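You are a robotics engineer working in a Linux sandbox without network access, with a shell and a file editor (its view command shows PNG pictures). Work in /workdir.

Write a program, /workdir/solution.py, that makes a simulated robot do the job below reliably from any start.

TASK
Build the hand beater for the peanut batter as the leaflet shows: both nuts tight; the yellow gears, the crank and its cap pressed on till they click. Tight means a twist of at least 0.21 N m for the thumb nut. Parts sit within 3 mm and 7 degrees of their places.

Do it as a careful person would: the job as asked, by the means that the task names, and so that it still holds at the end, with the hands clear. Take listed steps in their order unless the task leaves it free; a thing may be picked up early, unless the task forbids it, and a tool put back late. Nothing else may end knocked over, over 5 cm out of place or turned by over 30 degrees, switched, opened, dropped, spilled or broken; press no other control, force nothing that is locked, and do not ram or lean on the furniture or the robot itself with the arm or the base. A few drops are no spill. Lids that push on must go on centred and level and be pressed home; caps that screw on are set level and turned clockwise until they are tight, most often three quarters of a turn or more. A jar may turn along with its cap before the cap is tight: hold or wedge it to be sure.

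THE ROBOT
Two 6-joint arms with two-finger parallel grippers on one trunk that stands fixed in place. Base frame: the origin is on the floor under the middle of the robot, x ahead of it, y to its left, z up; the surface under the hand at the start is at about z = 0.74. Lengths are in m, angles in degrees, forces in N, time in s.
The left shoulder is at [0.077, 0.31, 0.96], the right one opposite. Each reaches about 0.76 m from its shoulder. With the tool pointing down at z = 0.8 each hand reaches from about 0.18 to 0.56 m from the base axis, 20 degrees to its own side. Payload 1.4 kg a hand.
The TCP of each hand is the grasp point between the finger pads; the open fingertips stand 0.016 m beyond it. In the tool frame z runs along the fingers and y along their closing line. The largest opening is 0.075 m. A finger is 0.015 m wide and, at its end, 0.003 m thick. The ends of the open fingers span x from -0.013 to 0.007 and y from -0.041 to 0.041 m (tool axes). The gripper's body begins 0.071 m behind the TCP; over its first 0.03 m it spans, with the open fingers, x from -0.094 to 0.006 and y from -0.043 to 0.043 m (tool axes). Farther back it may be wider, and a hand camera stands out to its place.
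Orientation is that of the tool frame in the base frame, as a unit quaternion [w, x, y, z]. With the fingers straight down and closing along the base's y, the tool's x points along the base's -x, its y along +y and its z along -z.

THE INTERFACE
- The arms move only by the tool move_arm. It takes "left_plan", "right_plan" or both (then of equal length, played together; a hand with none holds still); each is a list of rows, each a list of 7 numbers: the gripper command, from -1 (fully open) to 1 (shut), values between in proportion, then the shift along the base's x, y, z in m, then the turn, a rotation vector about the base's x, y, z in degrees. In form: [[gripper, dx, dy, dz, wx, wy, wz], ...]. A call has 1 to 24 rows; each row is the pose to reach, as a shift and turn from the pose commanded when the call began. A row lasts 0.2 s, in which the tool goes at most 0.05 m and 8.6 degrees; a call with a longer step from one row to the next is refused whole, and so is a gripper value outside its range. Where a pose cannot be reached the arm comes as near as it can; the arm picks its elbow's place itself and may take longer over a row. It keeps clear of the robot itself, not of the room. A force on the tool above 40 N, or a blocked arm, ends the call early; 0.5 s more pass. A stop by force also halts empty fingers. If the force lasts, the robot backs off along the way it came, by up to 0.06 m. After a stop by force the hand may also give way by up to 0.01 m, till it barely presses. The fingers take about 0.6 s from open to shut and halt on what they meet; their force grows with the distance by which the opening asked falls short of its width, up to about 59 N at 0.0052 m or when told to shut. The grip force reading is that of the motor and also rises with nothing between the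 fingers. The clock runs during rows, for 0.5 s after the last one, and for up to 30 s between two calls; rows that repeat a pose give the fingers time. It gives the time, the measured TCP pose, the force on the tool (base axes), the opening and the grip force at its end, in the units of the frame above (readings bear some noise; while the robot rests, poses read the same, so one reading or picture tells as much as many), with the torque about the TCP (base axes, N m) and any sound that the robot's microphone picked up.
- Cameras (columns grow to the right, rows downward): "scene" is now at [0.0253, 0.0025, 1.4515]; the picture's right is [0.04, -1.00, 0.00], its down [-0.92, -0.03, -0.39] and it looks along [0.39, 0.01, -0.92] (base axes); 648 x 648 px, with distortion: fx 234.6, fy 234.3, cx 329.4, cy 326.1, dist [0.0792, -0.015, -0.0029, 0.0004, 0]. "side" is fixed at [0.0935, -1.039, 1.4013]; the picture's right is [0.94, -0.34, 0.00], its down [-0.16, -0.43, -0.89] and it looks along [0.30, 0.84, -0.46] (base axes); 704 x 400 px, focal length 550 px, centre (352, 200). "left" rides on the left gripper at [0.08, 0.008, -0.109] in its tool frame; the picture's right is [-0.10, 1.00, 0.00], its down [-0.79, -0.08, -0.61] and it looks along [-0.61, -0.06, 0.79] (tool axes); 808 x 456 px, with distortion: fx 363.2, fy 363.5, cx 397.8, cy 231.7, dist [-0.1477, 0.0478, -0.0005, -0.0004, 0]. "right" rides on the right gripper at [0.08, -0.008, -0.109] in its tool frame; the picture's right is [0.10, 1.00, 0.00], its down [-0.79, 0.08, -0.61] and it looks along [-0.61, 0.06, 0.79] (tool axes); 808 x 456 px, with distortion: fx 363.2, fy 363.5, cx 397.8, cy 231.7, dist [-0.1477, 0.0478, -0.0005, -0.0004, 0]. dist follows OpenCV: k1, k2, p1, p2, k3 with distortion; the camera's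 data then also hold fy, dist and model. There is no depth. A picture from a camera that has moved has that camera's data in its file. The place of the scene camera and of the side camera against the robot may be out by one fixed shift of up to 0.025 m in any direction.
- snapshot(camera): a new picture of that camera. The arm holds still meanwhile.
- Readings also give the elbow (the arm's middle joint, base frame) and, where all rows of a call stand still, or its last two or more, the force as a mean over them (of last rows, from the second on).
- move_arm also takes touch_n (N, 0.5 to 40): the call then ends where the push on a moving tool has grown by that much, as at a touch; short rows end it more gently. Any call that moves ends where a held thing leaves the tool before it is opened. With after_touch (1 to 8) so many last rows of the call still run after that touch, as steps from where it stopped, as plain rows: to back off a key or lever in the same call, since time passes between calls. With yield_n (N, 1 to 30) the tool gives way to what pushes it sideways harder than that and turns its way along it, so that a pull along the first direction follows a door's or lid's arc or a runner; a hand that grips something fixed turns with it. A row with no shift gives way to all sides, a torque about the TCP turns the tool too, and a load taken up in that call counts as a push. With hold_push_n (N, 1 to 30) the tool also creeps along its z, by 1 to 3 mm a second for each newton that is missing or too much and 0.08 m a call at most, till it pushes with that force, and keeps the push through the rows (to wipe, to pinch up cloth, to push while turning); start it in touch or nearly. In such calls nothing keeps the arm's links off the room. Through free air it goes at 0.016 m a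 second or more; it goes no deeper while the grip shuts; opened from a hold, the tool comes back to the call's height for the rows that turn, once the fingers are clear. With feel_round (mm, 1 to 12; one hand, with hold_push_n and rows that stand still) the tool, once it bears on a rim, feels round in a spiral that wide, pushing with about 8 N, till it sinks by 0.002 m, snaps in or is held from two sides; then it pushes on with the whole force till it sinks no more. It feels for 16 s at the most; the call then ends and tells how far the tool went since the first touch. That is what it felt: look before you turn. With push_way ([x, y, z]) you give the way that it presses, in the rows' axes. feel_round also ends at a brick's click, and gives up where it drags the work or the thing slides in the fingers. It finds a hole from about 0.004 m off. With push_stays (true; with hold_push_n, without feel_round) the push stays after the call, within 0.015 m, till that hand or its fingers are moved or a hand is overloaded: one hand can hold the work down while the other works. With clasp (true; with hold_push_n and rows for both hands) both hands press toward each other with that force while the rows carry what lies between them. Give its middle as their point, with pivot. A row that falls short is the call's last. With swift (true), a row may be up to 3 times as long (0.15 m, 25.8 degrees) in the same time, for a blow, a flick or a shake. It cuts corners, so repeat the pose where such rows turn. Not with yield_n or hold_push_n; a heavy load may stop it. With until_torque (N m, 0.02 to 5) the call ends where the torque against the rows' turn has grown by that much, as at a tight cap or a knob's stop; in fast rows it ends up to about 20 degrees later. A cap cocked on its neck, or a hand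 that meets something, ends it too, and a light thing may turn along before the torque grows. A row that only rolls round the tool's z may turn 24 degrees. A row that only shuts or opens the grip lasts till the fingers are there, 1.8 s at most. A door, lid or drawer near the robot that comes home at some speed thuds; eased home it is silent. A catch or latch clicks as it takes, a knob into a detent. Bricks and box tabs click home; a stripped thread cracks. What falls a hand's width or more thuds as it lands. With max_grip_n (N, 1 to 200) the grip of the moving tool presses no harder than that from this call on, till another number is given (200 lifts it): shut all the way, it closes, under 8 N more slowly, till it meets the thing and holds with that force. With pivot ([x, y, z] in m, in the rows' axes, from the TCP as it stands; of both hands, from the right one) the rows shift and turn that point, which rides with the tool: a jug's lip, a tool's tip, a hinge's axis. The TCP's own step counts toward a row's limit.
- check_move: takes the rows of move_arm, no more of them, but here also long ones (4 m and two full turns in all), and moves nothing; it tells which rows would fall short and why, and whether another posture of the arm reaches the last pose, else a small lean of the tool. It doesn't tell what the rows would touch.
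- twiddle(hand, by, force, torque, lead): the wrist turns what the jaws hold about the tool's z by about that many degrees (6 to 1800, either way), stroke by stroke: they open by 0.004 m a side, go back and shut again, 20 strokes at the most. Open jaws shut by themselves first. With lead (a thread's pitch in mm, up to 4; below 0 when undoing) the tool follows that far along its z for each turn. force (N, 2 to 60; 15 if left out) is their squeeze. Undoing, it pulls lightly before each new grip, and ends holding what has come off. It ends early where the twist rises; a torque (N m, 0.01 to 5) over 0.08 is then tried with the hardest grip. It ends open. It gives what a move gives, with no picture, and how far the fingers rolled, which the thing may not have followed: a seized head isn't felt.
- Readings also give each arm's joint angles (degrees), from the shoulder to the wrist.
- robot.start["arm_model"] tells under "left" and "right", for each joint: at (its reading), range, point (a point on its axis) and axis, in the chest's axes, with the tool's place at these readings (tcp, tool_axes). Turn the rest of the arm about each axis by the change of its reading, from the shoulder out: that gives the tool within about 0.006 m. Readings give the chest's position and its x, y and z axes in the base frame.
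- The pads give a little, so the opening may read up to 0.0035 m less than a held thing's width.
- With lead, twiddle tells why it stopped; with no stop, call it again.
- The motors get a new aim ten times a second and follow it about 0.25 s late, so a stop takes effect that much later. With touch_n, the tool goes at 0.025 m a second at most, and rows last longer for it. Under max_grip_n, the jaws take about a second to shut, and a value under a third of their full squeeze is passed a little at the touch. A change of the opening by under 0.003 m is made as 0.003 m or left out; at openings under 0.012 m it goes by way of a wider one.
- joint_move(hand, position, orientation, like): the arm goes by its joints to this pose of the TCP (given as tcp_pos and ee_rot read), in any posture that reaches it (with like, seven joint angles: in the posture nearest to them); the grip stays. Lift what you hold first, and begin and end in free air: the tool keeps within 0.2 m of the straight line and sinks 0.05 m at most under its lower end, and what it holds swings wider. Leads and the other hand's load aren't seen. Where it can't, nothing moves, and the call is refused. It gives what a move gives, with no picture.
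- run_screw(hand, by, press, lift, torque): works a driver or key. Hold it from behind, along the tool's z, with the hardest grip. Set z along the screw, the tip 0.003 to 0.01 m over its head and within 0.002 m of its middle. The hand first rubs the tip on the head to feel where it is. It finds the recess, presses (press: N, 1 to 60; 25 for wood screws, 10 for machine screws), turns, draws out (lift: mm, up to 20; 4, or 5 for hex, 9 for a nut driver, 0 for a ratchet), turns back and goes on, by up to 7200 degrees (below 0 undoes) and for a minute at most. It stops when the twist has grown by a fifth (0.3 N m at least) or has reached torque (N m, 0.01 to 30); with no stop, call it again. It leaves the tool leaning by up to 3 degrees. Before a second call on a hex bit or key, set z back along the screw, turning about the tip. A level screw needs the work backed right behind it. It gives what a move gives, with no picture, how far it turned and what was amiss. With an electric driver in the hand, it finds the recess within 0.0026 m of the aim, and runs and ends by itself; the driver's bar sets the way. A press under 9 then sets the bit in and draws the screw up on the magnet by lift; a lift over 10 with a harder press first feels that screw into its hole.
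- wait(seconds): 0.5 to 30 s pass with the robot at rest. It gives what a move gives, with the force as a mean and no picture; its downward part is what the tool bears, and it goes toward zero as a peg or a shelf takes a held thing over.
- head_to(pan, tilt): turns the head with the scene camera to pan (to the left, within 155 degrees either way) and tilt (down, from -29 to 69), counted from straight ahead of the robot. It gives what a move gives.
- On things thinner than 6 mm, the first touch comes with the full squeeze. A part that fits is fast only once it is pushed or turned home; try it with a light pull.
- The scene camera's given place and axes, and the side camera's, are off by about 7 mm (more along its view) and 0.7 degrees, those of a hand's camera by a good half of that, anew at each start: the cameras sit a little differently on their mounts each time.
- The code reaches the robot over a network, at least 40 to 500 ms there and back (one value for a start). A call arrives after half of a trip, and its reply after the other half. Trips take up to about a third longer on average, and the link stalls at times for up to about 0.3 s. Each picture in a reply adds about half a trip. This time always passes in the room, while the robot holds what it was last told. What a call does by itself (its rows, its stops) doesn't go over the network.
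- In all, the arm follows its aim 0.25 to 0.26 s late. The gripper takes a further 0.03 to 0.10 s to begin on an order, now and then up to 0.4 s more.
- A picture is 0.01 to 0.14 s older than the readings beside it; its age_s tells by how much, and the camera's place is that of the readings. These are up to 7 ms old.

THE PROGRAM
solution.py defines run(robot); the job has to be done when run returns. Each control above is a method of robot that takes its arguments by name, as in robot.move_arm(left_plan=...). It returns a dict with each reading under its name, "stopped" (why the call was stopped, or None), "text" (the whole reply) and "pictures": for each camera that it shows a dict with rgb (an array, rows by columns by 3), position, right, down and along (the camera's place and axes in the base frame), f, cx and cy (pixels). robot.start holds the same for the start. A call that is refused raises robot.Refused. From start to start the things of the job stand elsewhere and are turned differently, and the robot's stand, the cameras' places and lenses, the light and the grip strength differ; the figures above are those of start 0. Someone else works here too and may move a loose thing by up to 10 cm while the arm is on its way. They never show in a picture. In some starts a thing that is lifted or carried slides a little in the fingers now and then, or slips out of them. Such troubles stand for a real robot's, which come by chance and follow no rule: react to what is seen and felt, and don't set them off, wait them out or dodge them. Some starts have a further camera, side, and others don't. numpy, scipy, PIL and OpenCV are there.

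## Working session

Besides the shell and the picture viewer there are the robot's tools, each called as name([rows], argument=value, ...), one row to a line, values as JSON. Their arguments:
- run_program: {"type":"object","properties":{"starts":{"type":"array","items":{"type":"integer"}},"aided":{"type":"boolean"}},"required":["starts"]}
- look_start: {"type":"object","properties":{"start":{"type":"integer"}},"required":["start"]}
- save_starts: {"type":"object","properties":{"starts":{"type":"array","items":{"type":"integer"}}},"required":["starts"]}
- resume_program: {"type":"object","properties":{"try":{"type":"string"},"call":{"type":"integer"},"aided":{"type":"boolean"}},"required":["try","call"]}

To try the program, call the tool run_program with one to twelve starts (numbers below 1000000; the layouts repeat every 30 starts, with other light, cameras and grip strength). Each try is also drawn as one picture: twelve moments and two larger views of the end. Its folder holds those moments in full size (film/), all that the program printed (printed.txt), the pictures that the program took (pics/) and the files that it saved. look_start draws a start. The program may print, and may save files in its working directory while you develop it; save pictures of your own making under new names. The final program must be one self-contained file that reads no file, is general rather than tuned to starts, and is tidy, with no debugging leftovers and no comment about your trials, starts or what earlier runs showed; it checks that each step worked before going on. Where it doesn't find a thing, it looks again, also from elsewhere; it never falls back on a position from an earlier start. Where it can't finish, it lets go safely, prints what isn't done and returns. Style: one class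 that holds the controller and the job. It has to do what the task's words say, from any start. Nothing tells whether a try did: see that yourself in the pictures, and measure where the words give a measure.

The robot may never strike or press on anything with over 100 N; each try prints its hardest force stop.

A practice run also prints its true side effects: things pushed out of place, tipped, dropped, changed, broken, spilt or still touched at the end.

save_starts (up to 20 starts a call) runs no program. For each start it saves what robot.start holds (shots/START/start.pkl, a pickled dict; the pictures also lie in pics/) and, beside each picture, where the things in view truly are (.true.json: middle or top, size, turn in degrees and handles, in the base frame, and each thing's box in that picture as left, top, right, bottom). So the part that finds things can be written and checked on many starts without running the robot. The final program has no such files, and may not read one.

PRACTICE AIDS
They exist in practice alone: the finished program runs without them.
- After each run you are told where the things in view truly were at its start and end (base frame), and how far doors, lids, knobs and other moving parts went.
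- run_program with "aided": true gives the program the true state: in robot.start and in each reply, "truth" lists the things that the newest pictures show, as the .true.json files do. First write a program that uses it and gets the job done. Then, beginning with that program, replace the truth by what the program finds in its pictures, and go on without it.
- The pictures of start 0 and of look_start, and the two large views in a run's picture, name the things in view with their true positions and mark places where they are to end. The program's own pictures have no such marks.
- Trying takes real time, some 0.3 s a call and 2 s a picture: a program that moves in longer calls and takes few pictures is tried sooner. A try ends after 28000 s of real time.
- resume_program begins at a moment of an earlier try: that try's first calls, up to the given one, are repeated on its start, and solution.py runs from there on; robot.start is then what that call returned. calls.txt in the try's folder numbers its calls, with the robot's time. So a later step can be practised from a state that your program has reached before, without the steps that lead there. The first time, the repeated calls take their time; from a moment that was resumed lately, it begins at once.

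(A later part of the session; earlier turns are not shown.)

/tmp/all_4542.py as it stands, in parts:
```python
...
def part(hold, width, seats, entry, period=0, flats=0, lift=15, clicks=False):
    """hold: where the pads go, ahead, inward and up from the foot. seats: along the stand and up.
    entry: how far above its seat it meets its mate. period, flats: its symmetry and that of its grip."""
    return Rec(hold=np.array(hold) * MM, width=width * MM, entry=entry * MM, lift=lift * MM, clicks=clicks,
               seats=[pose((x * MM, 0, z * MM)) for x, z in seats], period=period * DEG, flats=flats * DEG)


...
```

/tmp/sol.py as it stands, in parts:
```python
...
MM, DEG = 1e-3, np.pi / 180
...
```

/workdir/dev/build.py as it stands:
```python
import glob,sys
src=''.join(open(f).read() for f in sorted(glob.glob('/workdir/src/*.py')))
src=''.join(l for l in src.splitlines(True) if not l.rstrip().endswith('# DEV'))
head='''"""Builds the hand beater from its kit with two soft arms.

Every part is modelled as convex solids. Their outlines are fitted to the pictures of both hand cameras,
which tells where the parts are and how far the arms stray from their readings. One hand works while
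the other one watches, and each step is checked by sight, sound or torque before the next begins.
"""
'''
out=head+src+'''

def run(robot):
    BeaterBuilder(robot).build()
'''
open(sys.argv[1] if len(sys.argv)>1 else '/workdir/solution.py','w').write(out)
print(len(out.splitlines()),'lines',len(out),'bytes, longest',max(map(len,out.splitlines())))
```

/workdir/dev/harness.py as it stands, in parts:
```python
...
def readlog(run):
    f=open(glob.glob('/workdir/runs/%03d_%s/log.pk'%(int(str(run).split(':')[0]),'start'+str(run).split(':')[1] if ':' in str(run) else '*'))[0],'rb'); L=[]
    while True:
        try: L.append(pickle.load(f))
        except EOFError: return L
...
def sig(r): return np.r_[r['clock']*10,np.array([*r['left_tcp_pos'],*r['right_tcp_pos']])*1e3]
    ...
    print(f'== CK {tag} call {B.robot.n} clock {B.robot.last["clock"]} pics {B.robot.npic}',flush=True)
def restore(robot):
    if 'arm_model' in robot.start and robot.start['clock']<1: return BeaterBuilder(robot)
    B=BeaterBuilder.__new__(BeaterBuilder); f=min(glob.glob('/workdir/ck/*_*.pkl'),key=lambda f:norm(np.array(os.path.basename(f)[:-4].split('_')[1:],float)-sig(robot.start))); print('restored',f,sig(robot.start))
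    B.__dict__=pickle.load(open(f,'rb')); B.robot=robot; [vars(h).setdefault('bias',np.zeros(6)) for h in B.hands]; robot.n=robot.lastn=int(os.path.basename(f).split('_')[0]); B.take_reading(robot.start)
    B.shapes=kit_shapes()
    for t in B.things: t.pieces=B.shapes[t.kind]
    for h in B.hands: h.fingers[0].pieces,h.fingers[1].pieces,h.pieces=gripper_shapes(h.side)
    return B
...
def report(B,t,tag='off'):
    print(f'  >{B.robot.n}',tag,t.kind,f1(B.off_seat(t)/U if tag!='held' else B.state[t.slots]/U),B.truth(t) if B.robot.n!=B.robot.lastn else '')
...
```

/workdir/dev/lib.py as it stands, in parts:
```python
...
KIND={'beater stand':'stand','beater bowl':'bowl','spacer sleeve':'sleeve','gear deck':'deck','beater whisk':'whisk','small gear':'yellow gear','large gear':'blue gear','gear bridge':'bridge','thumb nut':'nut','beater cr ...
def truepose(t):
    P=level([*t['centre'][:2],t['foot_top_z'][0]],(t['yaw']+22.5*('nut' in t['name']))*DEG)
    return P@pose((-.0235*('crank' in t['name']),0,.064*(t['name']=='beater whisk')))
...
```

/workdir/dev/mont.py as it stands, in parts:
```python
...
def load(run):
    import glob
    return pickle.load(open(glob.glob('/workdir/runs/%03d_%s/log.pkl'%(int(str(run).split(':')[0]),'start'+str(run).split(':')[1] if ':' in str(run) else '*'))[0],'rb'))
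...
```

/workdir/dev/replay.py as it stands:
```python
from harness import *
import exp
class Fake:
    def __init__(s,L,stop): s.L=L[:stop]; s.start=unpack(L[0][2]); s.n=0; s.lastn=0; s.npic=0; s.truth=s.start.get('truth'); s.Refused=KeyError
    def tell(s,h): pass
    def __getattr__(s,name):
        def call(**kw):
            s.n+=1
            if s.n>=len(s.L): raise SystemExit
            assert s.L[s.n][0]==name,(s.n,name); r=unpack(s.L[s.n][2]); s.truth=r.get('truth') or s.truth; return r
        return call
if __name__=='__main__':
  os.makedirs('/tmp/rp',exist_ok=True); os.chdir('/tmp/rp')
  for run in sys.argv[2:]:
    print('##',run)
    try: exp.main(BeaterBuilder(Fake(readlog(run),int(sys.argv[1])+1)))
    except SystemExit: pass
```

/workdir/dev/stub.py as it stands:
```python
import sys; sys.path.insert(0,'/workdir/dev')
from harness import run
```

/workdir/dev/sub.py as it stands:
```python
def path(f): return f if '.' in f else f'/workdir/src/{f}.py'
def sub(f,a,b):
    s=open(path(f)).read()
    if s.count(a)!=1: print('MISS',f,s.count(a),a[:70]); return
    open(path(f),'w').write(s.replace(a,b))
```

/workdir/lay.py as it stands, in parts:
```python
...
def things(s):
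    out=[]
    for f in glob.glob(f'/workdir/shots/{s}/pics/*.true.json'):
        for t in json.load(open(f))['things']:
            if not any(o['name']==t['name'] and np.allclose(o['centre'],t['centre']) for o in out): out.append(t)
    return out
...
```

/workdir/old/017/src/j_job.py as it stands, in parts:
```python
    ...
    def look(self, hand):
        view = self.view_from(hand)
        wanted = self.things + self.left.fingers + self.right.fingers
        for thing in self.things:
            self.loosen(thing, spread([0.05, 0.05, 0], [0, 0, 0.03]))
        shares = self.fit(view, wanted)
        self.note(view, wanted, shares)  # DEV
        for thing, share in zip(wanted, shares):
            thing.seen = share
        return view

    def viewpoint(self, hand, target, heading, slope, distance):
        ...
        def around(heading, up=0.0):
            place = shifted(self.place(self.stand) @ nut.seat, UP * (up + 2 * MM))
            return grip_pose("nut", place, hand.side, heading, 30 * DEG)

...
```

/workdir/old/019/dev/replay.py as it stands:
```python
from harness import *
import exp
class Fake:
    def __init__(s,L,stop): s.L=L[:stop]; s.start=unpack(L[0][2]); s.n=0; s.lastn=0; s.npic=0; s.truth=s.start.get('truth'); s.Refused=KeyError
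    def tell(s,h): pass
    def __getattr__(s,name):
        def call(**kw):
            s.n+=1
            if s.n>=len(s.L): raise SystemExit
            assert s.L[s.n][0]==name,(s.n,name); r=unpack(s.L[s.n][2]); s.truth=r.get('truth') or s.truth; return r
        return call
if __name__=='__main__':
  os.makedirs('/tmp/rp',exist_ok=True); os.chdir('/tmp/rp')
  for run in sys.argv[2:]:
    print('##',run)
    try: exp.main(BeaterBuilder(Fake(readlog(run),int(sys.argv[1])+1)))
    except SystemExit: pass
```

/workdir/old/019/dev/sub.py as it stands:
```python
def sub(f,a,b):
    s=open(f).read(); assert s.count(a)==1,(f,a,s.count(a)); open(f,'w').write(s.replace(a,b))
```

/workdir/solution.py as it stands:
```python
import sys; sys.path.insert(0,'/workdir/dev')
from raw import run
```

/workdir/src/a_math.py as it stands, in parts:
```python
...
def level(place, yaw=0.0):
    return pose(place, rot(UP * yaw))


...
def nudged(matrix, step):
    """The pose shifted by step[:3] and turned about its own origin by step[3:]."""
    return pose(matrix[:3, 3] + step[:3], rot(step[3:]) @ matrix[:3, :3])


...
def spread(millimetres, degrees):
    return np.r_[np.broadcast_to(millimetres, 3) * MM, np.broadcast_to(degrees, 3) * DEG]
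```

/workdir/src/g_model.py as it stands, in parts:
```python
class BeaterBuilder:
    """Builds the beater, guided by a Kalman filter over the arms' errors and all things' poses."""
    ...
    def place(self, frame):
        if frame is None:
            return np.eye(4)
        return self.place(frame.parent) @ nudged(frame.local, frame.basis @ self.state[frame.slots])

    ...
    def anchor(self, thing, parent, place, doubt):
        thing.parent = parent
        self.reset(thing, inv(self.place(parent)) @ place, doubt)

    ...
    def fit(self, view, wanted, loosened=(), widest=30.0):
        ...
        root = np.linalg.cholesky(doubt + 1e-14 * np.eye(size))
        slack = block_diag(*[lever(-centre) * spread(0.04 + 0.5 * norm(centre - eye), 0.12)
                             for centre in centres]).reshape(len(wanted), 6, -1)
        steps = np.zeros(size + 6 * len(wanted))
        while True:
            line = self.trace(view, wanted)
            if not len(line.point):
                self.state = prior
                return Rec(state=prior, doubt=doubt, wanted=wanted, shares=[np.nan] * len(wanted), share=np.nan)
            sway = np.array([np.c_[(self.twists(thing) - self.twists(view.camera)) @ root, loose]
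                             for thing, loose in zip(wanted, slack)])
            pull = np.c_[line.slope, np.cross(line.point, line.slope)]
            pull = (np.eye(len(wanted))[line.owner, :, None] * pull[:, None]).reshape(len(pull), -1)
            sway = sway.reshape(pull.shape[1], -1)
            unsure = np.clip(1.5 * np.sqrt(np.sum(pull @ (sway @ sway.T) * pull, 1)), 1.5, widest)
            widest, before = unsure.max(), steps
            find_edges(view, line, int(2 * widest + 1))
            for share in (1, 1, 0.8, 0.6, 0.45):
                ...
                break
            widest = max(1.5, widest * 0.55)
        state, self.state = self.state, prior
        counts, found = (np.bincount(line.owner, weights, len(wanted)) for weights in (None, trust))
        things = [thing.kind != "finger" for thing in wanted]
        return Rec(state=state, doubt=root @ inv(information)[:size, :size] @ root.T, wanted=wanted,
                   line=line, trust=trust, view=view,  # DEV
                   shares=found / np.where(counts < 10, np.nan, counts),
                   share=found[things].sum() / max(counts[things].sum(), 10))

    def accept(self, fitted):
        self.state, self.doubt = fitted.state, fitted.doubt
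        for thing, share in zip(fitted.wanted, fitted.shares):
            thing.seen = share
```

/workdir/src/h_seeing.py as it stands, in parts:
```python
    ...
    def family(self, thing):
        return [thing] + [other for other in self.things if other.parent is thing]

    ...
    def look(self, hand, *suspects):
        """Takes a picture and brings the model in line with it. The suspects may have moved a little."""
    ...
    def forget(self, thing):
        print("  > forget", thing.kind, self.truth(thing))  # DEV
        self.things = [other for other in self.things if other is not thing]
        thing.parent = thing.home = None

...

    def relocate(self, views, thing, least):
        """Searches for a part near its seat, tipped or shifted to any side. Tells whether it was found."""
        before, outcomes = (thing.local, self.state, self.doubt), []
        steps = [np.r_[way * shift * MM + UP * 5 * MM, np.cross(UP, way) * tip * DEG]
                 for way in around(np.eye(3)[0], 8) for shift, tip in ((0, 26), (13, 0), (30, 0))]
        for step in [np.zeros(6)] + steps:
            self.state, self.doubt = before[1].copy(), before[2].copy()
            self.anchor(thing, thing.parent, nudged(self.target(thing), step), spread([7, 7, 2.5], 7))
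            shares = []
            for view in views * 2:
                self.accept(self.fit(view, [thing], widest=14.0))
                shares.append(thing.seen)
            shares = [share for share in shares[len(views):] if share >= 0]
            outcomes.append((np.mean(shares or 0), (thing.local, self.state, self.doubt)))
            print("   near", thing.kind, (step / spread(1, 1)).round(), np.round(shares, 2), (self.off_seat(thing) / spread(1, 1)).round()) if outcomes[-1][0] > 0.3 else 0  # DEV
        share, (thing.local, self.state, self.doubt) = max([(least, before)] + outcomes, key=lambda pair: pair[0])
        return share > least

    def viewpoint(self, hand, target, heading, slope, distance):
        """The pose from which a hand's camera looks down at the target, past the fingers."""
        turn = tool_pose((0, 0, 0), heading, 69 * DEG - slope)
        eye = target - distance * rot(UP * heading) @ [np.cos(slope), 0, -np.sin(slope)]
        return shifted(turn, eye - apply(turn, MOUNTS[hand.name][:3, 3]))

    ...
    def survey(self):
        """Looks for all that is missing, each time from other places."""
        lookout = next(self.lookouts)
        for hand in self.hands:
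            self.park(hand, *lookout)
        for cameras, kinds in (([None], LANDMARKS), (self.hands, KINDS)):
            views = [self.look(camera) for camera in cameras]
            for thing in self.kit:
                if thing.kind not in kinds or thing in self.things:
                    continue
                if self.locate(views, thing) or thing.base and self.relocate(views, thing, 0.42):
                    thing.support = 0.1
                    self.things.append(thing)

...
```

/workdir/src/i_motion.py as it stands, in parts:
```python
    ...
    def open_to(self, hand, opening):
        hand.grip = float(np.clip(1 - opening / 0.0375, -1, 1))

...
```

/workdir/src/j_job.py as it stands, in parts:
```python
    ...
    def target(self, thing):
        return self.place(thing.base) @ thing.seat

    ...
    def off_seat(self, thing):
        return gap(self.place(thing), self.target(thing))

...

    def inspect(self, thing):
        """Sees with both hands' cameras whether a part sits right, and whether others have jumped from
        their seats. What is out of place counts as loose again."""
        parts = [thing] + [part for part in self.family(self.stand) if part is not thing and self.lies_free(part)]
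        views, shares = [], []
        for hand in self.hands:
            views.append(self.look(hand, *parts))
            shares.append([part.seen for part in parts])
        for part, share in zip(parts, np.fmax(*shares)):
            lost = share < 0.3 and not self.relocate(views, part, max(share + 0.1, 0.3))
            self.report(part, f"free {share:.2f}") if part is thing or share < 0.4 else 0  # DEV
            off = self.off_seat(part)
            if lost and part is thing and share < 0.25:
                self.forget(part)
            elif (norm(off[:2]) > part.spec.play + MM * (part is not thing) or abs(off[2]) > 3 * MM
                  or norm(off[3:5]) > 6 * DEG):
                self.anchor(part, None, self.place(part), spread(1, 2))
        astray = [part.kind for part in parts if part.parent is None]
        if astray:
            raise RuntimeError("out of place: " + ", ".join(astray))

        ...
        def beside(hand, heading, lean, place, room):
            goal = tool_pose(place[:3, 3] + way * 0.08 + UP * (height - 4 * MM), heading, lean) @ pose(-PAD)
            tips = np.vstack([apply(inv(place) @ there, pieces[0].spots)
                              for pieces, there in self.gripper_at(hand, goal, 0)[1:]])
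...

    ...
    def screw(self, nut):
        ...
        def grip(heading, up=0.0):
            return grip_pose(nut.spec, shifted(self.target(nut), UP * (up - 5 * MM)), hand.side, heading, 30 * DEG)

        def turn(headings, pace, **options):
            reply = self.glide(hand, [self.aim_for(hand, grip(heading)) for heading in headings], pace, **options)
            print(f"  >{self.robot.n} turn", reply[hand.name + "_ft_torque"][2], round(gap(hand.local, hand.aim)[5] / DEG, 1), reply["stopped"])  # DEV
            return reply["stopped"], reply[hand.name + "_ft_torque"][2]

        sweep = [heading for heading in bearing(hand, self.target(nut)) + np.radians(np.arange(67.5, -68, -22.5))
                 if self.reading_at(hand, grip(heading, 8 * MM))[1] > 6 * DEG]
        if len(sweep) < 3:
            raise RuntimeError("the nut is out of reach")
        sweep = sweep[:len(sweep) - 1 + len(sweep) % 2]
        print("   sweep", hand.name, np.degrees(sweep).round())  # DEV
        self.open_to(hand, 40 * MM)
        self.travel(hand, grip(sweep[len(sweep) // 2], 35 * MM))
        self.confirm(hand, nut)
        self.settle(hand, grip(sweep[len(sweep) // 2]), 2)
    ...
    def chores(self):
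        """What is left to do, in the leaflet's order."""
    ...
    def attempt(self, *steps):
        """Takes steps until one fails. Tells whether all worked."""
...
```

```bash
cd /workdir/dev; python - <<'EOF'
from sub import sub
sub('j_job','grip(heading, 8 * MM))[1] > 6 * DEG','grip(heading, 8 * MM))[1] > 4.5 * DEG')
sub('harness.py','''    B=BeaterBuilder.__new__(BeaterBuilder); f=min(glob.glob('/workdir/ck/*_*.pkl'),key=lambda f:norm(np.array(os.path.basename(f)[:-4].split('_')[1:],float)-sig(robot.start))); print('restored',f,sig(robot.start))
''','''    far=lambda f:norm(np.array(os.path.basename(f)[:-4].split('_')[1:],float)-sig(robot.start))
    B=BeaterBuilder.__new__(BeaterBuilder); f=min(glob.glob('/workdir/ck/*_*.pkl'),key=far,default=None)
    if not f or far(f)>8: return adopt(robot)
    print('restored',f,sig(robot.start))
''')
sub('harness.py','''def restore(robot):''','''def adopt(robot,s=None):
    s=s or int(os.getcwd().split('start')[-1]); first=pickle.load(open(f'/workdir/shots/{s%30}/start.pkl','rb'))
    robot.start={**first,**robot.start}; B=BeaterBuilder(robot)
    T=[t for t in lay.things(s%30) if KIND[t['name']] in LANDMARKS]+[t for t in robot.start['truth'] if KIND.get(t['name']) in PARTS]
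    for t in T:
        th=[x for x in B.kit if x.kind==KIND[t['name']] and x not in B.things][0]; P=truepose(t); B.anchor(th,None,P,spread([.5,.5,.2],[.05,.05,.5])); B.things.append(th); th.support=.5
        for seat in th.spec.seats:
            d=gap(P,B.place(B.stand)@seat)
            if norm(d[:2])<.036 and abs(d[2])<.015:
                th.base,th.seat,th.fast=B.stand,seat@level((0,0,0),d[5]),th.spec.clicks; B.anchor(th,B.stand,B.target(th),spread(1,[.5,.5,2]))
                th.home=truepose([u for u in lay.things(s%30) if u['name']==t['name']][0])
    for h in B.hands: B.open_to(h,h.opening)
    return B
def restore(robot):''')
EOF
rm -f ../ck/*; touch ../ck/on; cp stub.py ../solution.py
cat > exp.py <<'EOF'
from harness import *
def main(B):
    for h in B.hands*2: B.look(h)
    g=[t for t in B.family(B.stand) if t.kind=='yellow gear'][0]
    B.attempt(partial(B.inspect,g))
    while len(B.chores())>7 and B.patience>12: B.attempt(B.free_hands,B.chores()[0][1])
EOF
cat > t13.py <<'EOF'
from replay import *
os.chdir('/tmp/rp')
for run,n in ((19,53),203),((17,9),203),((17,12),212):
    L=readlog('%d:%d'%run)
    n=[i for i in range(n,len(L)) if L[i][0]=='move_arm' and L[i][2]['right_finger_force']<3 and L[i+1][0]==L[i+2][0]=='snapshot'][0]; print('##',run,n)
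    P=sorted(L[n+1:n+3],key=lambda x:x[1]['camera'])
    B=adopt(Fake([L[n]]+P*3,99),run[1])
    for h in B.hands*2: B.look(h)
    g=[t for t in B.family(B.stand) if t.kind=='yellow gear'][0]; t=time.time()
    B.attempt(partial(B.inspect,g)); print(time.time()-t)
    try: B.chores()[0][1]()
    except SystemExit: print(time.time()-t)
EOF
mkdir -p /tmp/rp; python t13.py 2>&1 | cut -c1-170
```

```text
Traceback (most recent call last):
  File "/workdir/dev/t13.py", line 5, in <module>
    n=[i for i in range(n,len(L)) if L[i][0]=='move_arm' and L[i][2]['right_finger_force']<3 and L[i+1][0]==L[i+2][0]=='snapshot'][0]; print('##',run,n)
                                                                                                            ~^^^^^
IndexError: list index out of range
```

```bash
cd /workdir/dev; python - <<'EOF'
from harness import *
for run in('19:53','17:9','17:12'):
    L=readlog(run); print(run,[(i,L[i][1].get('camera') or (L[i][0][0],L[i][2].get('right_opening'))) for i in range(200,min(len(L),220))])
EOF
ls -d ../runs/0*53
```

```text
19:53 [(200, ('m', 0.0145)), (201, ('m', 0.0145)), (202, ('m', 0.0145)), (203, ('m', 0.0264)), (204, 'left'), (205, 'right'), (206, ('m', 0.0264)), (207, ('m', 0.0749)), (208, 'scene'), (209, 'left'), (210, 'right'), (211, ('m', 0.0749)), (212, ('m', 0.0749)), (213, 'scene'), (214, 'left'), (215, 'right'), (216, ('m', 0.0749)), (217, ('m', 0.0749)), (218, 'scene'), (219, 'left')]
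17:9 [(200, ('m', 0.0146)), (201, ('m', 0.0146)), (202, ('m', 0.0146)), (203, ('m', 0.0264)), (204, ('m', 0.0264)), (205, 'right'), (206, 'left'), (207, ('w', 0.0264)), (208, ('m', 0.0384)), (209, 'right'), (210, ('m', 0.0384)), (211, 'right'), (212, ('m', 0.0384)), (213, ('m', 0.0384)), (214, ('m', 0.0384)), (215, ('m', 0.0384)), (216, ('m', 0.0384)), (217, ('m', 0.0384)), (218, 'right'), (219, ('m', 0.0217))]
17:12 [(200, ('m', 0.0145)), (201, 'right'), (202, 'left'), (203, ('m', 0.0145)), (204, ('m', 0.0145)), (205, ('m', 0.0145)), (206, ('m', 0.0145)), (207, ('m', 0.0145)), (208, ('m', 0.0145)), (209, ('m', 0.0145)), (210, ('m', 0.0145)), (211, ('m', 0.0257)), (212, ('m', 0.0257)), (213, 'right'), (214, 'left')]
../runs/019_start53
../runs/020_start53
../runs/021_start53
../runs/022_start53
```

```bash
cd /workdir/dev; sed -i 's/((17,9),203)/((17,9),204)/; s/^    n=\[i for.*/    print("##",run,n)/' t13.py; python t13.py 2>&1 | cut -c1-170
```

```text
## (19, 53) 203
   #1 fit left 0.44/0.41 sta50 tra23 bow11 dec62 sle22 whi26 sle51 whi35 yel29
   #2 fit right 0.52/0.22 sta65 bow4 dec61 whi42 yel54
   #3 fit left 0.48/0.48 sta59 bow10 dec63 sle31 whi28 sle71 whi41 yel34
   #4 fit right 0.52/0.52 sta65 bow5 dec65 whi46 yel53
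   #5 fit left 0.48/0.48 sta59 bow10 dec63 sle31 whi28 sle67 whi41 yel35
  > shifted whisk 0.28 0.36 [ 0.43 -0.09  5.21 11.99  0.11 -2.11]
   #6 fit right 0.53/0.52 sta65 bow5 dec66 whi48 yel53
  > shifted bowl 0.05 0.51 [ 2.59 12.7  16.61  3.06 -7.67  1.5 ]
  >6 free 0.53 yellow gear [1.5 0.1 0.1 -0.0 0.0 0.4] true-est [-0.1 1.1 -0.8] yaw -48.0/-48 tilt 0 z [96 116] 
  >6 free 0.36 whisk [1.1 -1.2 8.0 -3.6 -11.6 -2.7] true-est [-3.2 15.0 -1.2] yaw -55.0/-58 tilt 27 z [23 123] 
Setback: out of place: bowl, whisk
1.2589983940124512
   shove left -29.999999999999996 35.00000000000003 1.6942168006173852 [ 0.86 -0.52  0.  ]
   watch 60 0.31
2.7073898315429688
## (17, 9) 204
   #1 fit left 0.59/0.59 sta65 bow73 dec63 whi34 sle58 whi50 yel50
   #2 fit right 0.50/0.50 sta54 bow68 dec59 whi23 sle43 whi44 yel50
   #3 fit left 0.58/0.58 sta65 bow73 dec63 whi34 sle58 whi50 yel49
   #4 fit right 0.51/0.51 sta55 bow68 dec60 whi23 sle45 whi50 yel50
   #5 fit left 0.58/0.58 sta65 bow72 dec63 whi35 sle57 whi50 yel49
   #6 fit right 0.51/0.52 sta56 bow68 dec60 whi22 sle46 whi51 yel50
  > shifted whisk 0.22 0.36 [ 3.03  5.15  3.45  0.87 11.16  0.57]
  >6 free 0.50 yellow gear [0.2 -0.8 -0.1 0.2 -0.5 -0.2] true-est [-1.3 0.5 -0.1] yaw -79.0/-79 tilt 0 z [96 116] 
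  >6 free 0.36 whisk [4.9 -2.8 4.4 11.2 0.8 1.3] true-est [3.6 3.5 2.1] yaw -45.0/-44 tilt 24 z [24 121] 
Setback: out of place: whisk
1.361830711364746
   plan whisk left 1.28 [ 40.   0. -45. -30.]
2.356466770172119
## (17, 12) 212
   #1 fit left 0.52/0.52 sta57 bow64 dec69 sle64 whi33 sle38 whi32 yel9
Traceback (most recent call last):
  File "/workdir/dev/t13.py", line 8, in <module>
    for h in B.hands*2: B.look(h)
                        ~~~~~~^^^
  File "/tmp/all_6681.py", line 769, in look
    view = self.steady_view(hand, wanted) if wanted else self.view_from(hand)
           ~~~~~~~~~~~~~~~~^^^^^^^^^^^^^^
  File "/tmp/all_6681.py", line 755, in steady_view
    self.take_reading(self.robot.wait(seconds=pause))
                      ~~~~~~~~~~~~~~~^^^^^^^^^^^^^^^
  File "/workdir/dev/replay.py", line 10, in call
    assert s.L[s.n][0]==name,(s.n,name); r=unpack(s.L[s.n][2]); s.truth=r.get('truth') or s.truth; return r
           ^^^^^^^^^^^^^^^^^
AssertionError: (3, 'wait')
```

```bash
cd /workdir/dev; cat > /tmp/e3.py <<'EOF'
from sub import sub
s=open('/workdir/src/h_seeing.py').read()
a=s.index('    def relocate('); b=s.index('    def viewpoint(')
s=s[:a]+'''    def relocate(self, views, thing):
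        """Searches for a part in its seat and near it, tipped or shifted to any side. Gives the share of
        its outline that is found at the best place."""
        seat, before, outcomes = self.target(thing), (self.state, self.doubt), []
        guesses = [(nudged(seat, np.r_[way * shift * MM + UP * 5 * MM, np.cross(UP, way) * tip * DEG]), 7, 0)
                   for way in around(np.eye(3)[0], 10) for shift, tip in ((0, 26), (13, 0), (30, 0))]
        for place, doubt, favour in [(seat, 2, 0.05), (self.place(thing), 2, 0)] + guesses:
            self.state, self.doubt = (array.copy() for array in before)
            self.anchor(thing, thing.parent, place, spread([doubt, doubt, doubt / 3], doubt))
            fits = [self.accept(self.fit(view, [thing], widest=14.0)) for view in views * 2][len(views):]
            share = np.nansum([fit.share * fit.count for fit in fits]) / (sum(fit.count for fit in fits) + 10)
            outcomes.append((share + favour, share, self.place(thing)))
            print("   near", thing.kind, len(outcomes), round(share, 2), np.array([(f.share, f.count) for f in fits]).ravel(), (self.off_seat(thing) / spread(1, 1)).round()) if share > 0.33 or doubt == 2 else 0  # DEV
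        self.state, self.doubt = before
        _, share, place = max(outcomes, key=lambda outcome: outcome[0])
        self.anchor(thing, thing.parent, place, spread(1, 2))
        return share

'''+s[b:]
open('/workdir/src/h_seeing.py','w').write(s)
sub('h_seeing','self.relocate(views, thing, 0.42):','self.relocate(views, thing) > 0.4:')
sub('g_model','''                return Rec(state=prior, doubt=doubt, wanted=wanted, shares=[np.nan] * len(wanted), share=np.nan)''','''                return Rec(state=prior, doubt=doubt, wanted=wanted, shares=[np.nan] * len(wanted),
                           share=np.nan, count=0)''')
sub('g_model','max(counts[things].sum(), 10))','max(counts[things].sum(), 10), count=counts[things].sum())')
sub('g_model','''            thing.seen = share
''','''            thing.seen = share
        return fitted
''')
s=open('/workdir/src/j_job.py').read()
a=s.index('        for part, share in zip(parts, np.fmax'); b=s.index('        astray = [part.kind')
s=s[:a]+'''        for part, worst, best in zip(parts, np.fmin(*shares), np.fmax(*shares)):
            if worst < 0.3 or best < 0.4 or not self.sits(part):
                best = self.relocate(views, part)
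            self.report(part, f"free {best:.2f}") if part is thing or best < 0.4 or not self.sits(part) else 0  # DEV
            if part is thing and best < 0.22:
                self.forget(part)
            elif not self.sits(part, MM * (part is not thing)):
                self.anchor(part, None, self.place(part), spread(1, 2))
'''+s[b:]
s=s.replace('''    def inspect(''','''    def sits(self, part, grace=0.0):
        off = self.off_seat(part)
        return norm(off[:2]) < part.spec.play + grace and abs(off[2]) < 3 * MM + grace and norm(off[3:5]) < 6 * DEG

    def inspect(''')
open('/workdir/src/j_job.py','w').write(s)
EOF
PYTHONPATH=. python /tmp/e3.py; sed -i 's/,((17,12),212)//' t13.py; python t13.py 2>&1 | grep -v "fit " | cut -c1-170
```

```text
## (19, 53) 203
  > shifted whisk 0.28 0.36 [ 0.43 -0.09  5.21 11.99  0.11 -2.11]
  > shifted bowl 0.05 0.51 [ 2.59 12.7  16.61  3.06 -7.67  1.5 ]
  >6 free 0.53 yellow gear [1.5 0.1 0.1 -0.0 0.0 0.4] true-est [-0.1 1.1 -0.8] yaw -48.0/-48 tilt 0 z [96 116] 
   near bowl 1 0.12 [  0.17 184.     0.04  95.  ] [-0.  0. -1.  0. -1. -0.]
   near bowl 2 0.35 [  0.27 240.     0.47 164.  ] [14. -5. 19. -9.  1.  1.]
   near bowl 3 0.57 [  0.49 162.     0.71 127.  ] [29.  1.  6.  0.  2. -3.]
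   near bowl 4 0.65 [  0.61 172.     0.76 123.  ] [31.  1.  5.  0. -0. -2.]
   near bowl 5 0.65 [  0.61 167.     0.75 123.  ] [31.  1.  5. -0. -0. -2.]
   near bowl 7 0.65 [  0.61 168.     0.76 123.  ] [31.  1.  5.  0. -0. -3.]
   near bowl 8 0.65 [  0.61 169.     0.76 123.  ] [31.  1.  5.  0. -0. -3.]
   near bowl 29 0.42 [  0.35 152.     0.54 119.  ] [ 20.  -8.  11.  13.   2. -13.]
   near bowl 31 0.64 [  0.6  172.     0.75 124.  ] [31.  1.  5.  0. -0. -1.]
   near bowl 32 0.65 [  0.61 169.     0.76 123.  ] [31.  0.  5. -0. -0. -4.]
  >6 free 0.65 bowl [30.6 0.5 5.0 -0.1 -0.3 -3.7] true-est [0.8 0.3 -0.9] yaw -86.0/-90 tilt 1 z [16 79] 
   near whisk 1 0.31 [ 0.36 62.     nan  0.  ] [ 1. -3.  1.  1. -2.  0.]
   near whisk 2 0.31 [ 0.36 68.     nan  0.  ] [  1.  -1.   8.  -3. -13.  -2.]
   near whisk 21 0.56 [ 0.67 54.     nan  0.  ] [ 3.  0.  4. 25. -6.  5.]
   near whisk 24 0.56 [ 0.66 57.     nan  0.  ] [ 3.  1.  4. 25. -5.  0.]
   near whisk 27 0.52 [ 0.61 59.     nan  0.  ] [ 2.  1.  5. 25. -4. -1.]
   near whisk 30 0.48 [ 0.56 60.     nan  0.  ] [ 1.  2.  6. 25. -2. -4.]
  >6 free 0.56 whisk [3.1 0.1 4.1 25.3 -6.4 4.6] true-est [-2.9 3.2 1.1] yaw -55.0/-51 tilt 27 z [23 123] 
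Setback: out of place: bowl, whisk
4.248215198516846
   shove left -14.999999999999998 35.00000000000003 1.690259682177632 [1.   0.02 0.  ]
   watch 75 0.29
5.425985097885132
## (17, 9) 204
  > shifted whisk 0.22 0.36 [ 3.03  5.15  3.45  0.87 11.16  0.57]
  >6 free 0.50 yellow gear [0.2 -0.8 -0.1 0.2 -0.5 -0.2] true-est [-1.3 0.5 -0.1] yaw -79.0/-79 tilt 0 z [96 116] 
   near whisk 1 0.33 [ 0.35 44.    0.36 89.  ] [-1. -4. -0.  1. -3. -0.]
   near whisk 2 0.29 [  0.17  47.     0.35 138.  ] [ 5. -3.  4. 12.  0.  2.]
   near whisk 10 0.66 [  0.67  45.     0.71 109.  ] [  2.  -0.   5.  11. -21.   2.]
   near whisk 15 0.43 [ 0.44 43.    0.48 76.  ] [  6.  -1.   2.  -5. -28.   5.]
   near whisk 18 0.65 [  0.68  43.     0.7  112.  ] [  2.  -0.   5.  11. -21.   2.]
   near whisk 21 0.65 [  0.68  48.     0.7  115.  ] [  2.  -0.   5.  12. -20.  -0.]
   near whisk 24 0.66 [  0.68  50.     0.7  115.  ] [  2.  -0.   5.  12. -20.  -1.]
   near whisk 28 0.65 [  0.69  45.     0.69 113.  ] [  2.  -0.   5.  10. -20.   3.]
  >6 free 0.66 whisk [2.0 -0.2 5.4 11.9 -20.2 -0.8] true-est [-1.1 0.6 -0.2] yaw -45.0/-46 tilt 24 z [24 121] 
Setback: out of place: whisk
2.9663565158843994
   plan whisk left 1.47 [ 30.   0. -30. -30.]
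3.649430990219116
```

resume_program(try="019_start53", call=203, aided=true)

```text
start 53: the program ran to its end; ended at 482 s after 92 calls; force stops 0; side effects: none; picture: runs/023_start53/film.png
truly, at the start (base frame, m): beater stand middle [0.498, 0.076, 0.808], turned -108.0 degrees; beater bowl middle [0.426, 0.379, 0.778], turned -91.0 degrees; gear deck middle [0.605, -0.19, 0.771], turned -90.0 degrees; spacer sleeve middle [0.519, 0.272, 0.781], turned -91.0 degrees; beater whisk middle [0.61, 0.336, 0.795], turned -91.0 degrees; spacer sleeve middle [0.459, 0.273, 0.781], turned -91.0 degrees; beater whisk middle [0.609, 0.271, 0.795], turned -91.0 degrees; large gear middle [0.462, -0.125, 0.778], turned -90.0 degrees; gear bridge middle [0.53, -0.19, 0.767], turned -90.0 degrees; small gear middle [0.387, -0.115, 0.758], turned -90.0 degrees; thumb nut middle [0.387, -0.255, 0.755], turned -90.0 degrees; small gear middle [0.387, -0.185, 0.758], turned -90.0 degrees; thumb nut middle [0.387, -0.315, 0.755], turned -90.0 degrees; beater crank middle [0.462, -0.233, 0.767], turned -90.0 degrees; hub cap middle [0.462, -0.315, 0.755], turned -90.0 degrees; whisk tray middle [0.501, 0.373, 0.778], turned -91.0 degrees
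truly, at the end (base frame, m): beater stand middle [0.497, 0.076, 0.808], turned -108.0 degrees; beater bowl middle [0.498, 0.078, 0.782], turned -93.0 degrees; gear deck middle [0.497, 0.077, 0.831], turned -108.0 degrees; spacer sleeve middle [0.522, 0.152, 0.785], turned -104.0 degrees; beater whisk middle [0.484, 0.041, 0.805], turned -26.0 degrees; spacer sleeve middle [0.472, 0.0, 0.785], turned -107.0 degrees; beater whisk middle [0.508, 0.112, 0.805], turned -119.0 degrees; large gear middle [0.462, -0.125, 0.778], turned -90.0 degrees; gear bridge middle [0.53, -0.19, 0.767], turned -90.0 degrees; small gear middle [0.387, -0.115, 0.758], turned -90.0 degrees; thumb nut middle [0.387, -0.255, 0.755], turned -90.0 degrees; small gear middle [0.508, 0.112, 0.846], turned -48.0 degrees; thumb nut middle [0.387, -0.315, 0.755], turned -90.0 degrees; beater crank middle [0.462, -0.233, 0.767], turned -90.0 degrees; hub cap middle [0.462, -0.315, 0.755], turned -90.0 degrees; gear tray middle [0.497, -0.21, 0.749], turned -90.0 degrees
real 254 cpu 37 calls 92 pics 35
```

resume_program(try="017_start9", call=204, aided=true)

```text
start 9: the program ran to its end; ended at 384 s after 44 calls; force stops 0; side effects: none; picture: runs/024_start9/film.png
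truly, at the start (base frame, m): beater stand middle [0.504, 0.038, 0.808], turned -81.0 degrees; beater bowl middle [0.422, 0.315, 0.778], turned -90.0 degrees; gear deck middle [0.605, -0.24, 0.771], turned -90.0 degrees; spacer sleeve middle [0.517, 0.21, 0.781], turned -90.0 degrees; beater whisk middle [0.607, 0.275, 0.795], turned -90.0 degrees; spacer sleeve middle [0.457, 0.21, 0.781], turned -90.0 degrees; beater whisk middle [0.607, 0.21, 0.795], turned -90.0 degrees; large gear middle [0.462, -0.175, 0.778], turned -90.0 degrees; gear bridge middle [0.53, -0.24, 0.767], turned -90.0 degrees; small gear middle [0.387, -0.165, 0.758], turned -90.0 degrees; thumb nut middle [0.387, -0.305, 0.755], turned -90.0 degrees; small gear middle [0.387, -0.235, 0.758], turned -90.0 degrees; thumb nut middle [0.387, -0.365, 0.755], turned -90.0 degrees; beater crank middle [0.462, -0.283, 0.767], turned -90.0 degrees; hub cap middle [0.462, -0.365, 0.755], turned -90.0 degrees; whisk tray middle [0.497, 0.31, 0.778], turned -90.0 degrees
truly, at the end (base frame, m): beater stand middle [0.504, 0.038, 0.808], turned -81.0 degrees; beater bowl middle [0.503, 0.038, 0.782], turned -120.0 degrees; gear deck middle [0.503, 0.037, 0.831], turned -81.0 degrees; spacer sleeve middle [0.517, -0.041, 0.785], turned -133.0 degrees; beater whisk middle [0.51, 0.0, 0.805], turned -45.0 degrees; spacer sleeve middle [0.49, 0.117, 0.785], turned -147.0 degrees; beater whisk middle [0.498, 0.074, 0.805], turned -90.0 degrees; large gear middle [0.462, -0.175, 0.778], turned -90.0 degrees; gear bridge middle [0.53, -0.24, 0.767], turned -90.0 degrees; small gear middle [0.498, 0.074, 0.846], turned -80.0 degrees; thumb nut middle [0.387, -0.305, 0.755], turned -90.0 degrees; small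 gear middle [0.387, -0.235, 0.758], turned -90.0 degrees; thumb nut middle [0.387, -0.365, 0.755], turned -90.0 degrees; beater crank middle [0.462, -0.283, 0.767], turned -90.0 degrees; hub cap middle [0.462, -0.365, 0.755], turned -90.0 degrees; gear tray middle [0.497, -0.26, 0.749], turned -90.0 degrees
real 114 cpu 15 calls 44 pics 18
```

```bash
cd /workdir; grep -E "^  >|Setback|shove|plan|watch|CK" runs/023_start53/out.txt | cut -c1-150; echo; sed -n '/down whisk/,$p' runs/024_start9/out.txt | sed "s/{'swift': False}//" | cut -c1-150
```

```text
  >6 free 0.54 yellow gear [1.5 0.4 -0.1 0.0 -0.0 0.1] true-est [0.9 0.7 -0.2] yaw -48.0/-48 tilt 0 z [96 116] 
  >6 free 0.62 bowl [30.3 0.6 5.0 0.3 -0.1 -1.6] true-est [1.9 0.3 -0.5] yaw -86.0/-88 tilt 1 z [16 79] 
  >6 free 0.56 whisk [3.2 0.1 3.8 24.7 -6.3 4.5] true-est [-2.2 3.5 1.9] yaw -55.0/-51 tilt 27 z [23 123] 
Setback: out of place: bowl, whisk
== CK setback call 7 clock 352.4 pics 6
   shove left -14.999999999999998 35.00000000000003 1.6902617018878892 [1.   0.02 0.  ]
   watch 75 0.29
  >21 free 0.65 bowl [-1.4 1.6 -0.3 -0.0 0.7 0.9] true-est [0.7 1.0 -0.3] yaw -92.0/-86 tilt 0 z [12 72] 
Setback: out of place: bowl
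== CK setback call 22 clock 378.3 pics 11
   shove left -29.999999999999996 25.0 1.7786298066722273 [-0.65  0.76 -0.  ]
   watch 60 0.27
  >33 free 0.62 bowl [-0.6 2.1 -0.5 -0.1 -0.5 0.4] true-est [0.2 0.5 -0.5] yaw -92.0/-86 tilt 0 z [12 72] 
Setback: out of place: bowl
== CK setback call 34 clock 397.8 pics 16
   shove right 59.99999999999999 40.0 1.6399720829470228 [-0.29  0.96 -0.  ]
   watch -30 0.37
  > shifted yellow gear 0.31 0.45 [-0.35  0.05  0.34 -0.6  -0.79  0.19]
  >50 free 0.68 bowl [-0.3 1.4 0.2 -0.6 0.6 -0.3] true-est [0.4 1.0 -1.4] yaw -93.0/-87 tilt 0 z [12 72] 
== CK 8 call 51 clock 421.7 pics 21
   plan whisk left 0.97 [ 52.   0. -60. -30.]
  >55 confirm 0.56 true-est [-0.6 1.0 -1.0] yaw -55.0/-45 tilt 25 z [22 122] 
  >57 confirm 0.60 true-est [-0.7 1.1 -1.0] yaw -55.0/-44 tilt 25 z [22 122] 
  >63 confirm 0.56 true-est [0.1 0.9 -1.0] yaw -55.0/-42 tilt 25 z [22 122] 
  >67 held whisk [-0.2 -0.4 1.0 0.7 1.1 -2.0] true-est [0.6 2.3 -1.1] yaw -57.0/-42 tilt 1 z [98 186] 
   watch 60 0.31
  >71 off whisk [0.4 4.6 75.7 0.9 -0.9 -0.0] true-est [-0.5 1.3 -0.7] yaw -26.0/-11 tilt 3 z [96 185] 
  >76 off whisk [0.4 1.6 65.9 0.6 -0.3 -0.2] true-est [-0.2 1.3 -0.9] yaw -26.0/-12 tilt 2 z [87 175] 
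  >78 down whisk [-0.0 -0.8 -0.3 -0.2 -0.1 0.0] 
  >83 off whisk [0.7 -0.4 -0.1 -0.2 -1.4 0.2] true-est [-0.9 0.5 -1.0] yaw -25.0/-11 tilt 1 z [22 109] 
  >88 off whisk [-0.5 -0.0 -0.1 1.0 0.8 -0.0] true-est [-0.9 0.7 -0.9] yaw -26.0/-11 tilt 1 z [22 109] 
  >91 free 0.59 whisk [-1.0 0.6 -0.4 0.0 0.2 0.8] true-est [-0.6 0.4 -0.6] yaw -26.0/-11 tilt 0 z [22 108] 
== CK 7 call 92 clock 482.1 pics 35

  >31 down whisk [-0.9 0.1 -0.2 0.3 -0.2 -0.1] 
   #32 l 4r d[5.2 -3.5 10.6 -1.0 -1.4 -0.0] z854.8 F[-1 2 -0] T[0.02 -0.03 0.01] o6.5/52 lag[-1.5 1.0 0.1 0.1 0.3 -0.1]  
   #33 l 2r d[0.6 0.2 0.3 -0.1 0.0 0.1] z855.6 F[-2 2 -1] T[-0.01 -0.04 0.00] o6.5/52 lag[-1.5 0.4 0.6 0.3 0.3 -0.2]  
   #34 l 2r d[0.2 0.2 0.0 -0.1 0.0 0.0] z855.8 F[0 0 -0] T[0.02 -0.04 0.01] o6.5/52 lag[-1.2 0.3 0.8 0.0 0.3 -0.2]  
   #35 l 2r d[0.8 1.3 -0.1 0.0 0.0 0.2] z855.8 F[1 -1 0] T[0.00 0.02 0.04] o6.5/52 lag[-1.5 -0.3 0.9 0.1 0.3 -0.4]  
   #36 l 2r d[0.4 0.7 -0.1 -0.0 -0.0 0.1] z855.7 F[1 -1 -0] T[0.03 -0.04 0.04] o6.5/52 lag[-1.6 -0.5 0.9 0.2 0.4 -0.4]  
   #37 l 2r d[0.1 0.3 -0.0 -0.0 -0.0 0.1] z855.6 F[0 -0 1] T[0.01 -0.01 0.07] o6.5/52 lag[-1.8 -0.8 0.8 0.2 0.4 -0.4]  
   #38 l 2r d[0.1 0.3 0.0 -0.0 -0.0 0.1] z855.6 F[2 -1 0] T[0.05 -0.01 0.05] o6.5/52 lag[-1.9 -1.0 0.8 0.2 0.4 -0.5]  
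   #39 fit left 0.59/0.59 sta68 tra8 bow70 dec64 whi49 whi49 yel52
   #40 fit right 0.62/0.61 sta57 bow69 dec67 sle66 whi61 whi47 yel40
  >40 off whisk [0.1 -0.7 0.8 -0.6 -0.9 0.1] true-est [-0.8 0.9 -1.4] yaw -45.0/-45 tilt 1 z [22 109] 
   #41 l 9r d[-0.1 -0.2 40.1 0.0 -0.0 -0.1] z889.3 F[-1 0 -0] T[-0.05 -0.04 0.00] o18.6/0 lag[-1.3 -0.9 -5.6 0.3 0.5 -0.2]  
   #42 fit left 0.61/0.61 sta61 tra25 bow73 dec66 whi62 whi46 yel54
   #43 fit right 0.62/0.62 sta57 bow69 dec68 sle64 whi59 whi48 yel45
  >43 free 0.62 whisk [-0.2 -0.6 -0.5 0.3 -0.2 0.3] true-est [-0.4 0.5 -0.2] yaw -45.0/-45 tilt 0 z [22 108] 
== CK 7 call 44 clock 383.4 pics 18
```

```bash
cd /workdir/dev; python - <<'EOF'
from sub import sub
sub('j_job','beside(hand, heading, lean, seat, 0)','beside(hand, heading, lean, seat, -0.7 * MM)')
EOF
printf "from harness import *\ndef main(B): B.build()\n" > exp.py; mkdir -p ../old/025; cp -r ../src ../dev ../old/025/; python build.py /tmp/sol.py; python -c "
import sys; sys.path.insert(0,'/tmp'); import sol"; python replay.py 8 19:39 | tail -3 | cut -c1-150
```

```text
1335 lines 69636 bytes, longest 118
   tried whisk left 0.77 0.59 [628 278 816] true-est [-21.2 -2.9 -0.0] yaw -90.0/-91 tilt cpu29
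   tried whisk left 0.54 0.49 [629 213 816] true-est [-21.8 -2.6 0.0] yaw -90.0/-90 tilt  cpu30
   #8 fit scene 0.64/0.63 sta58
```

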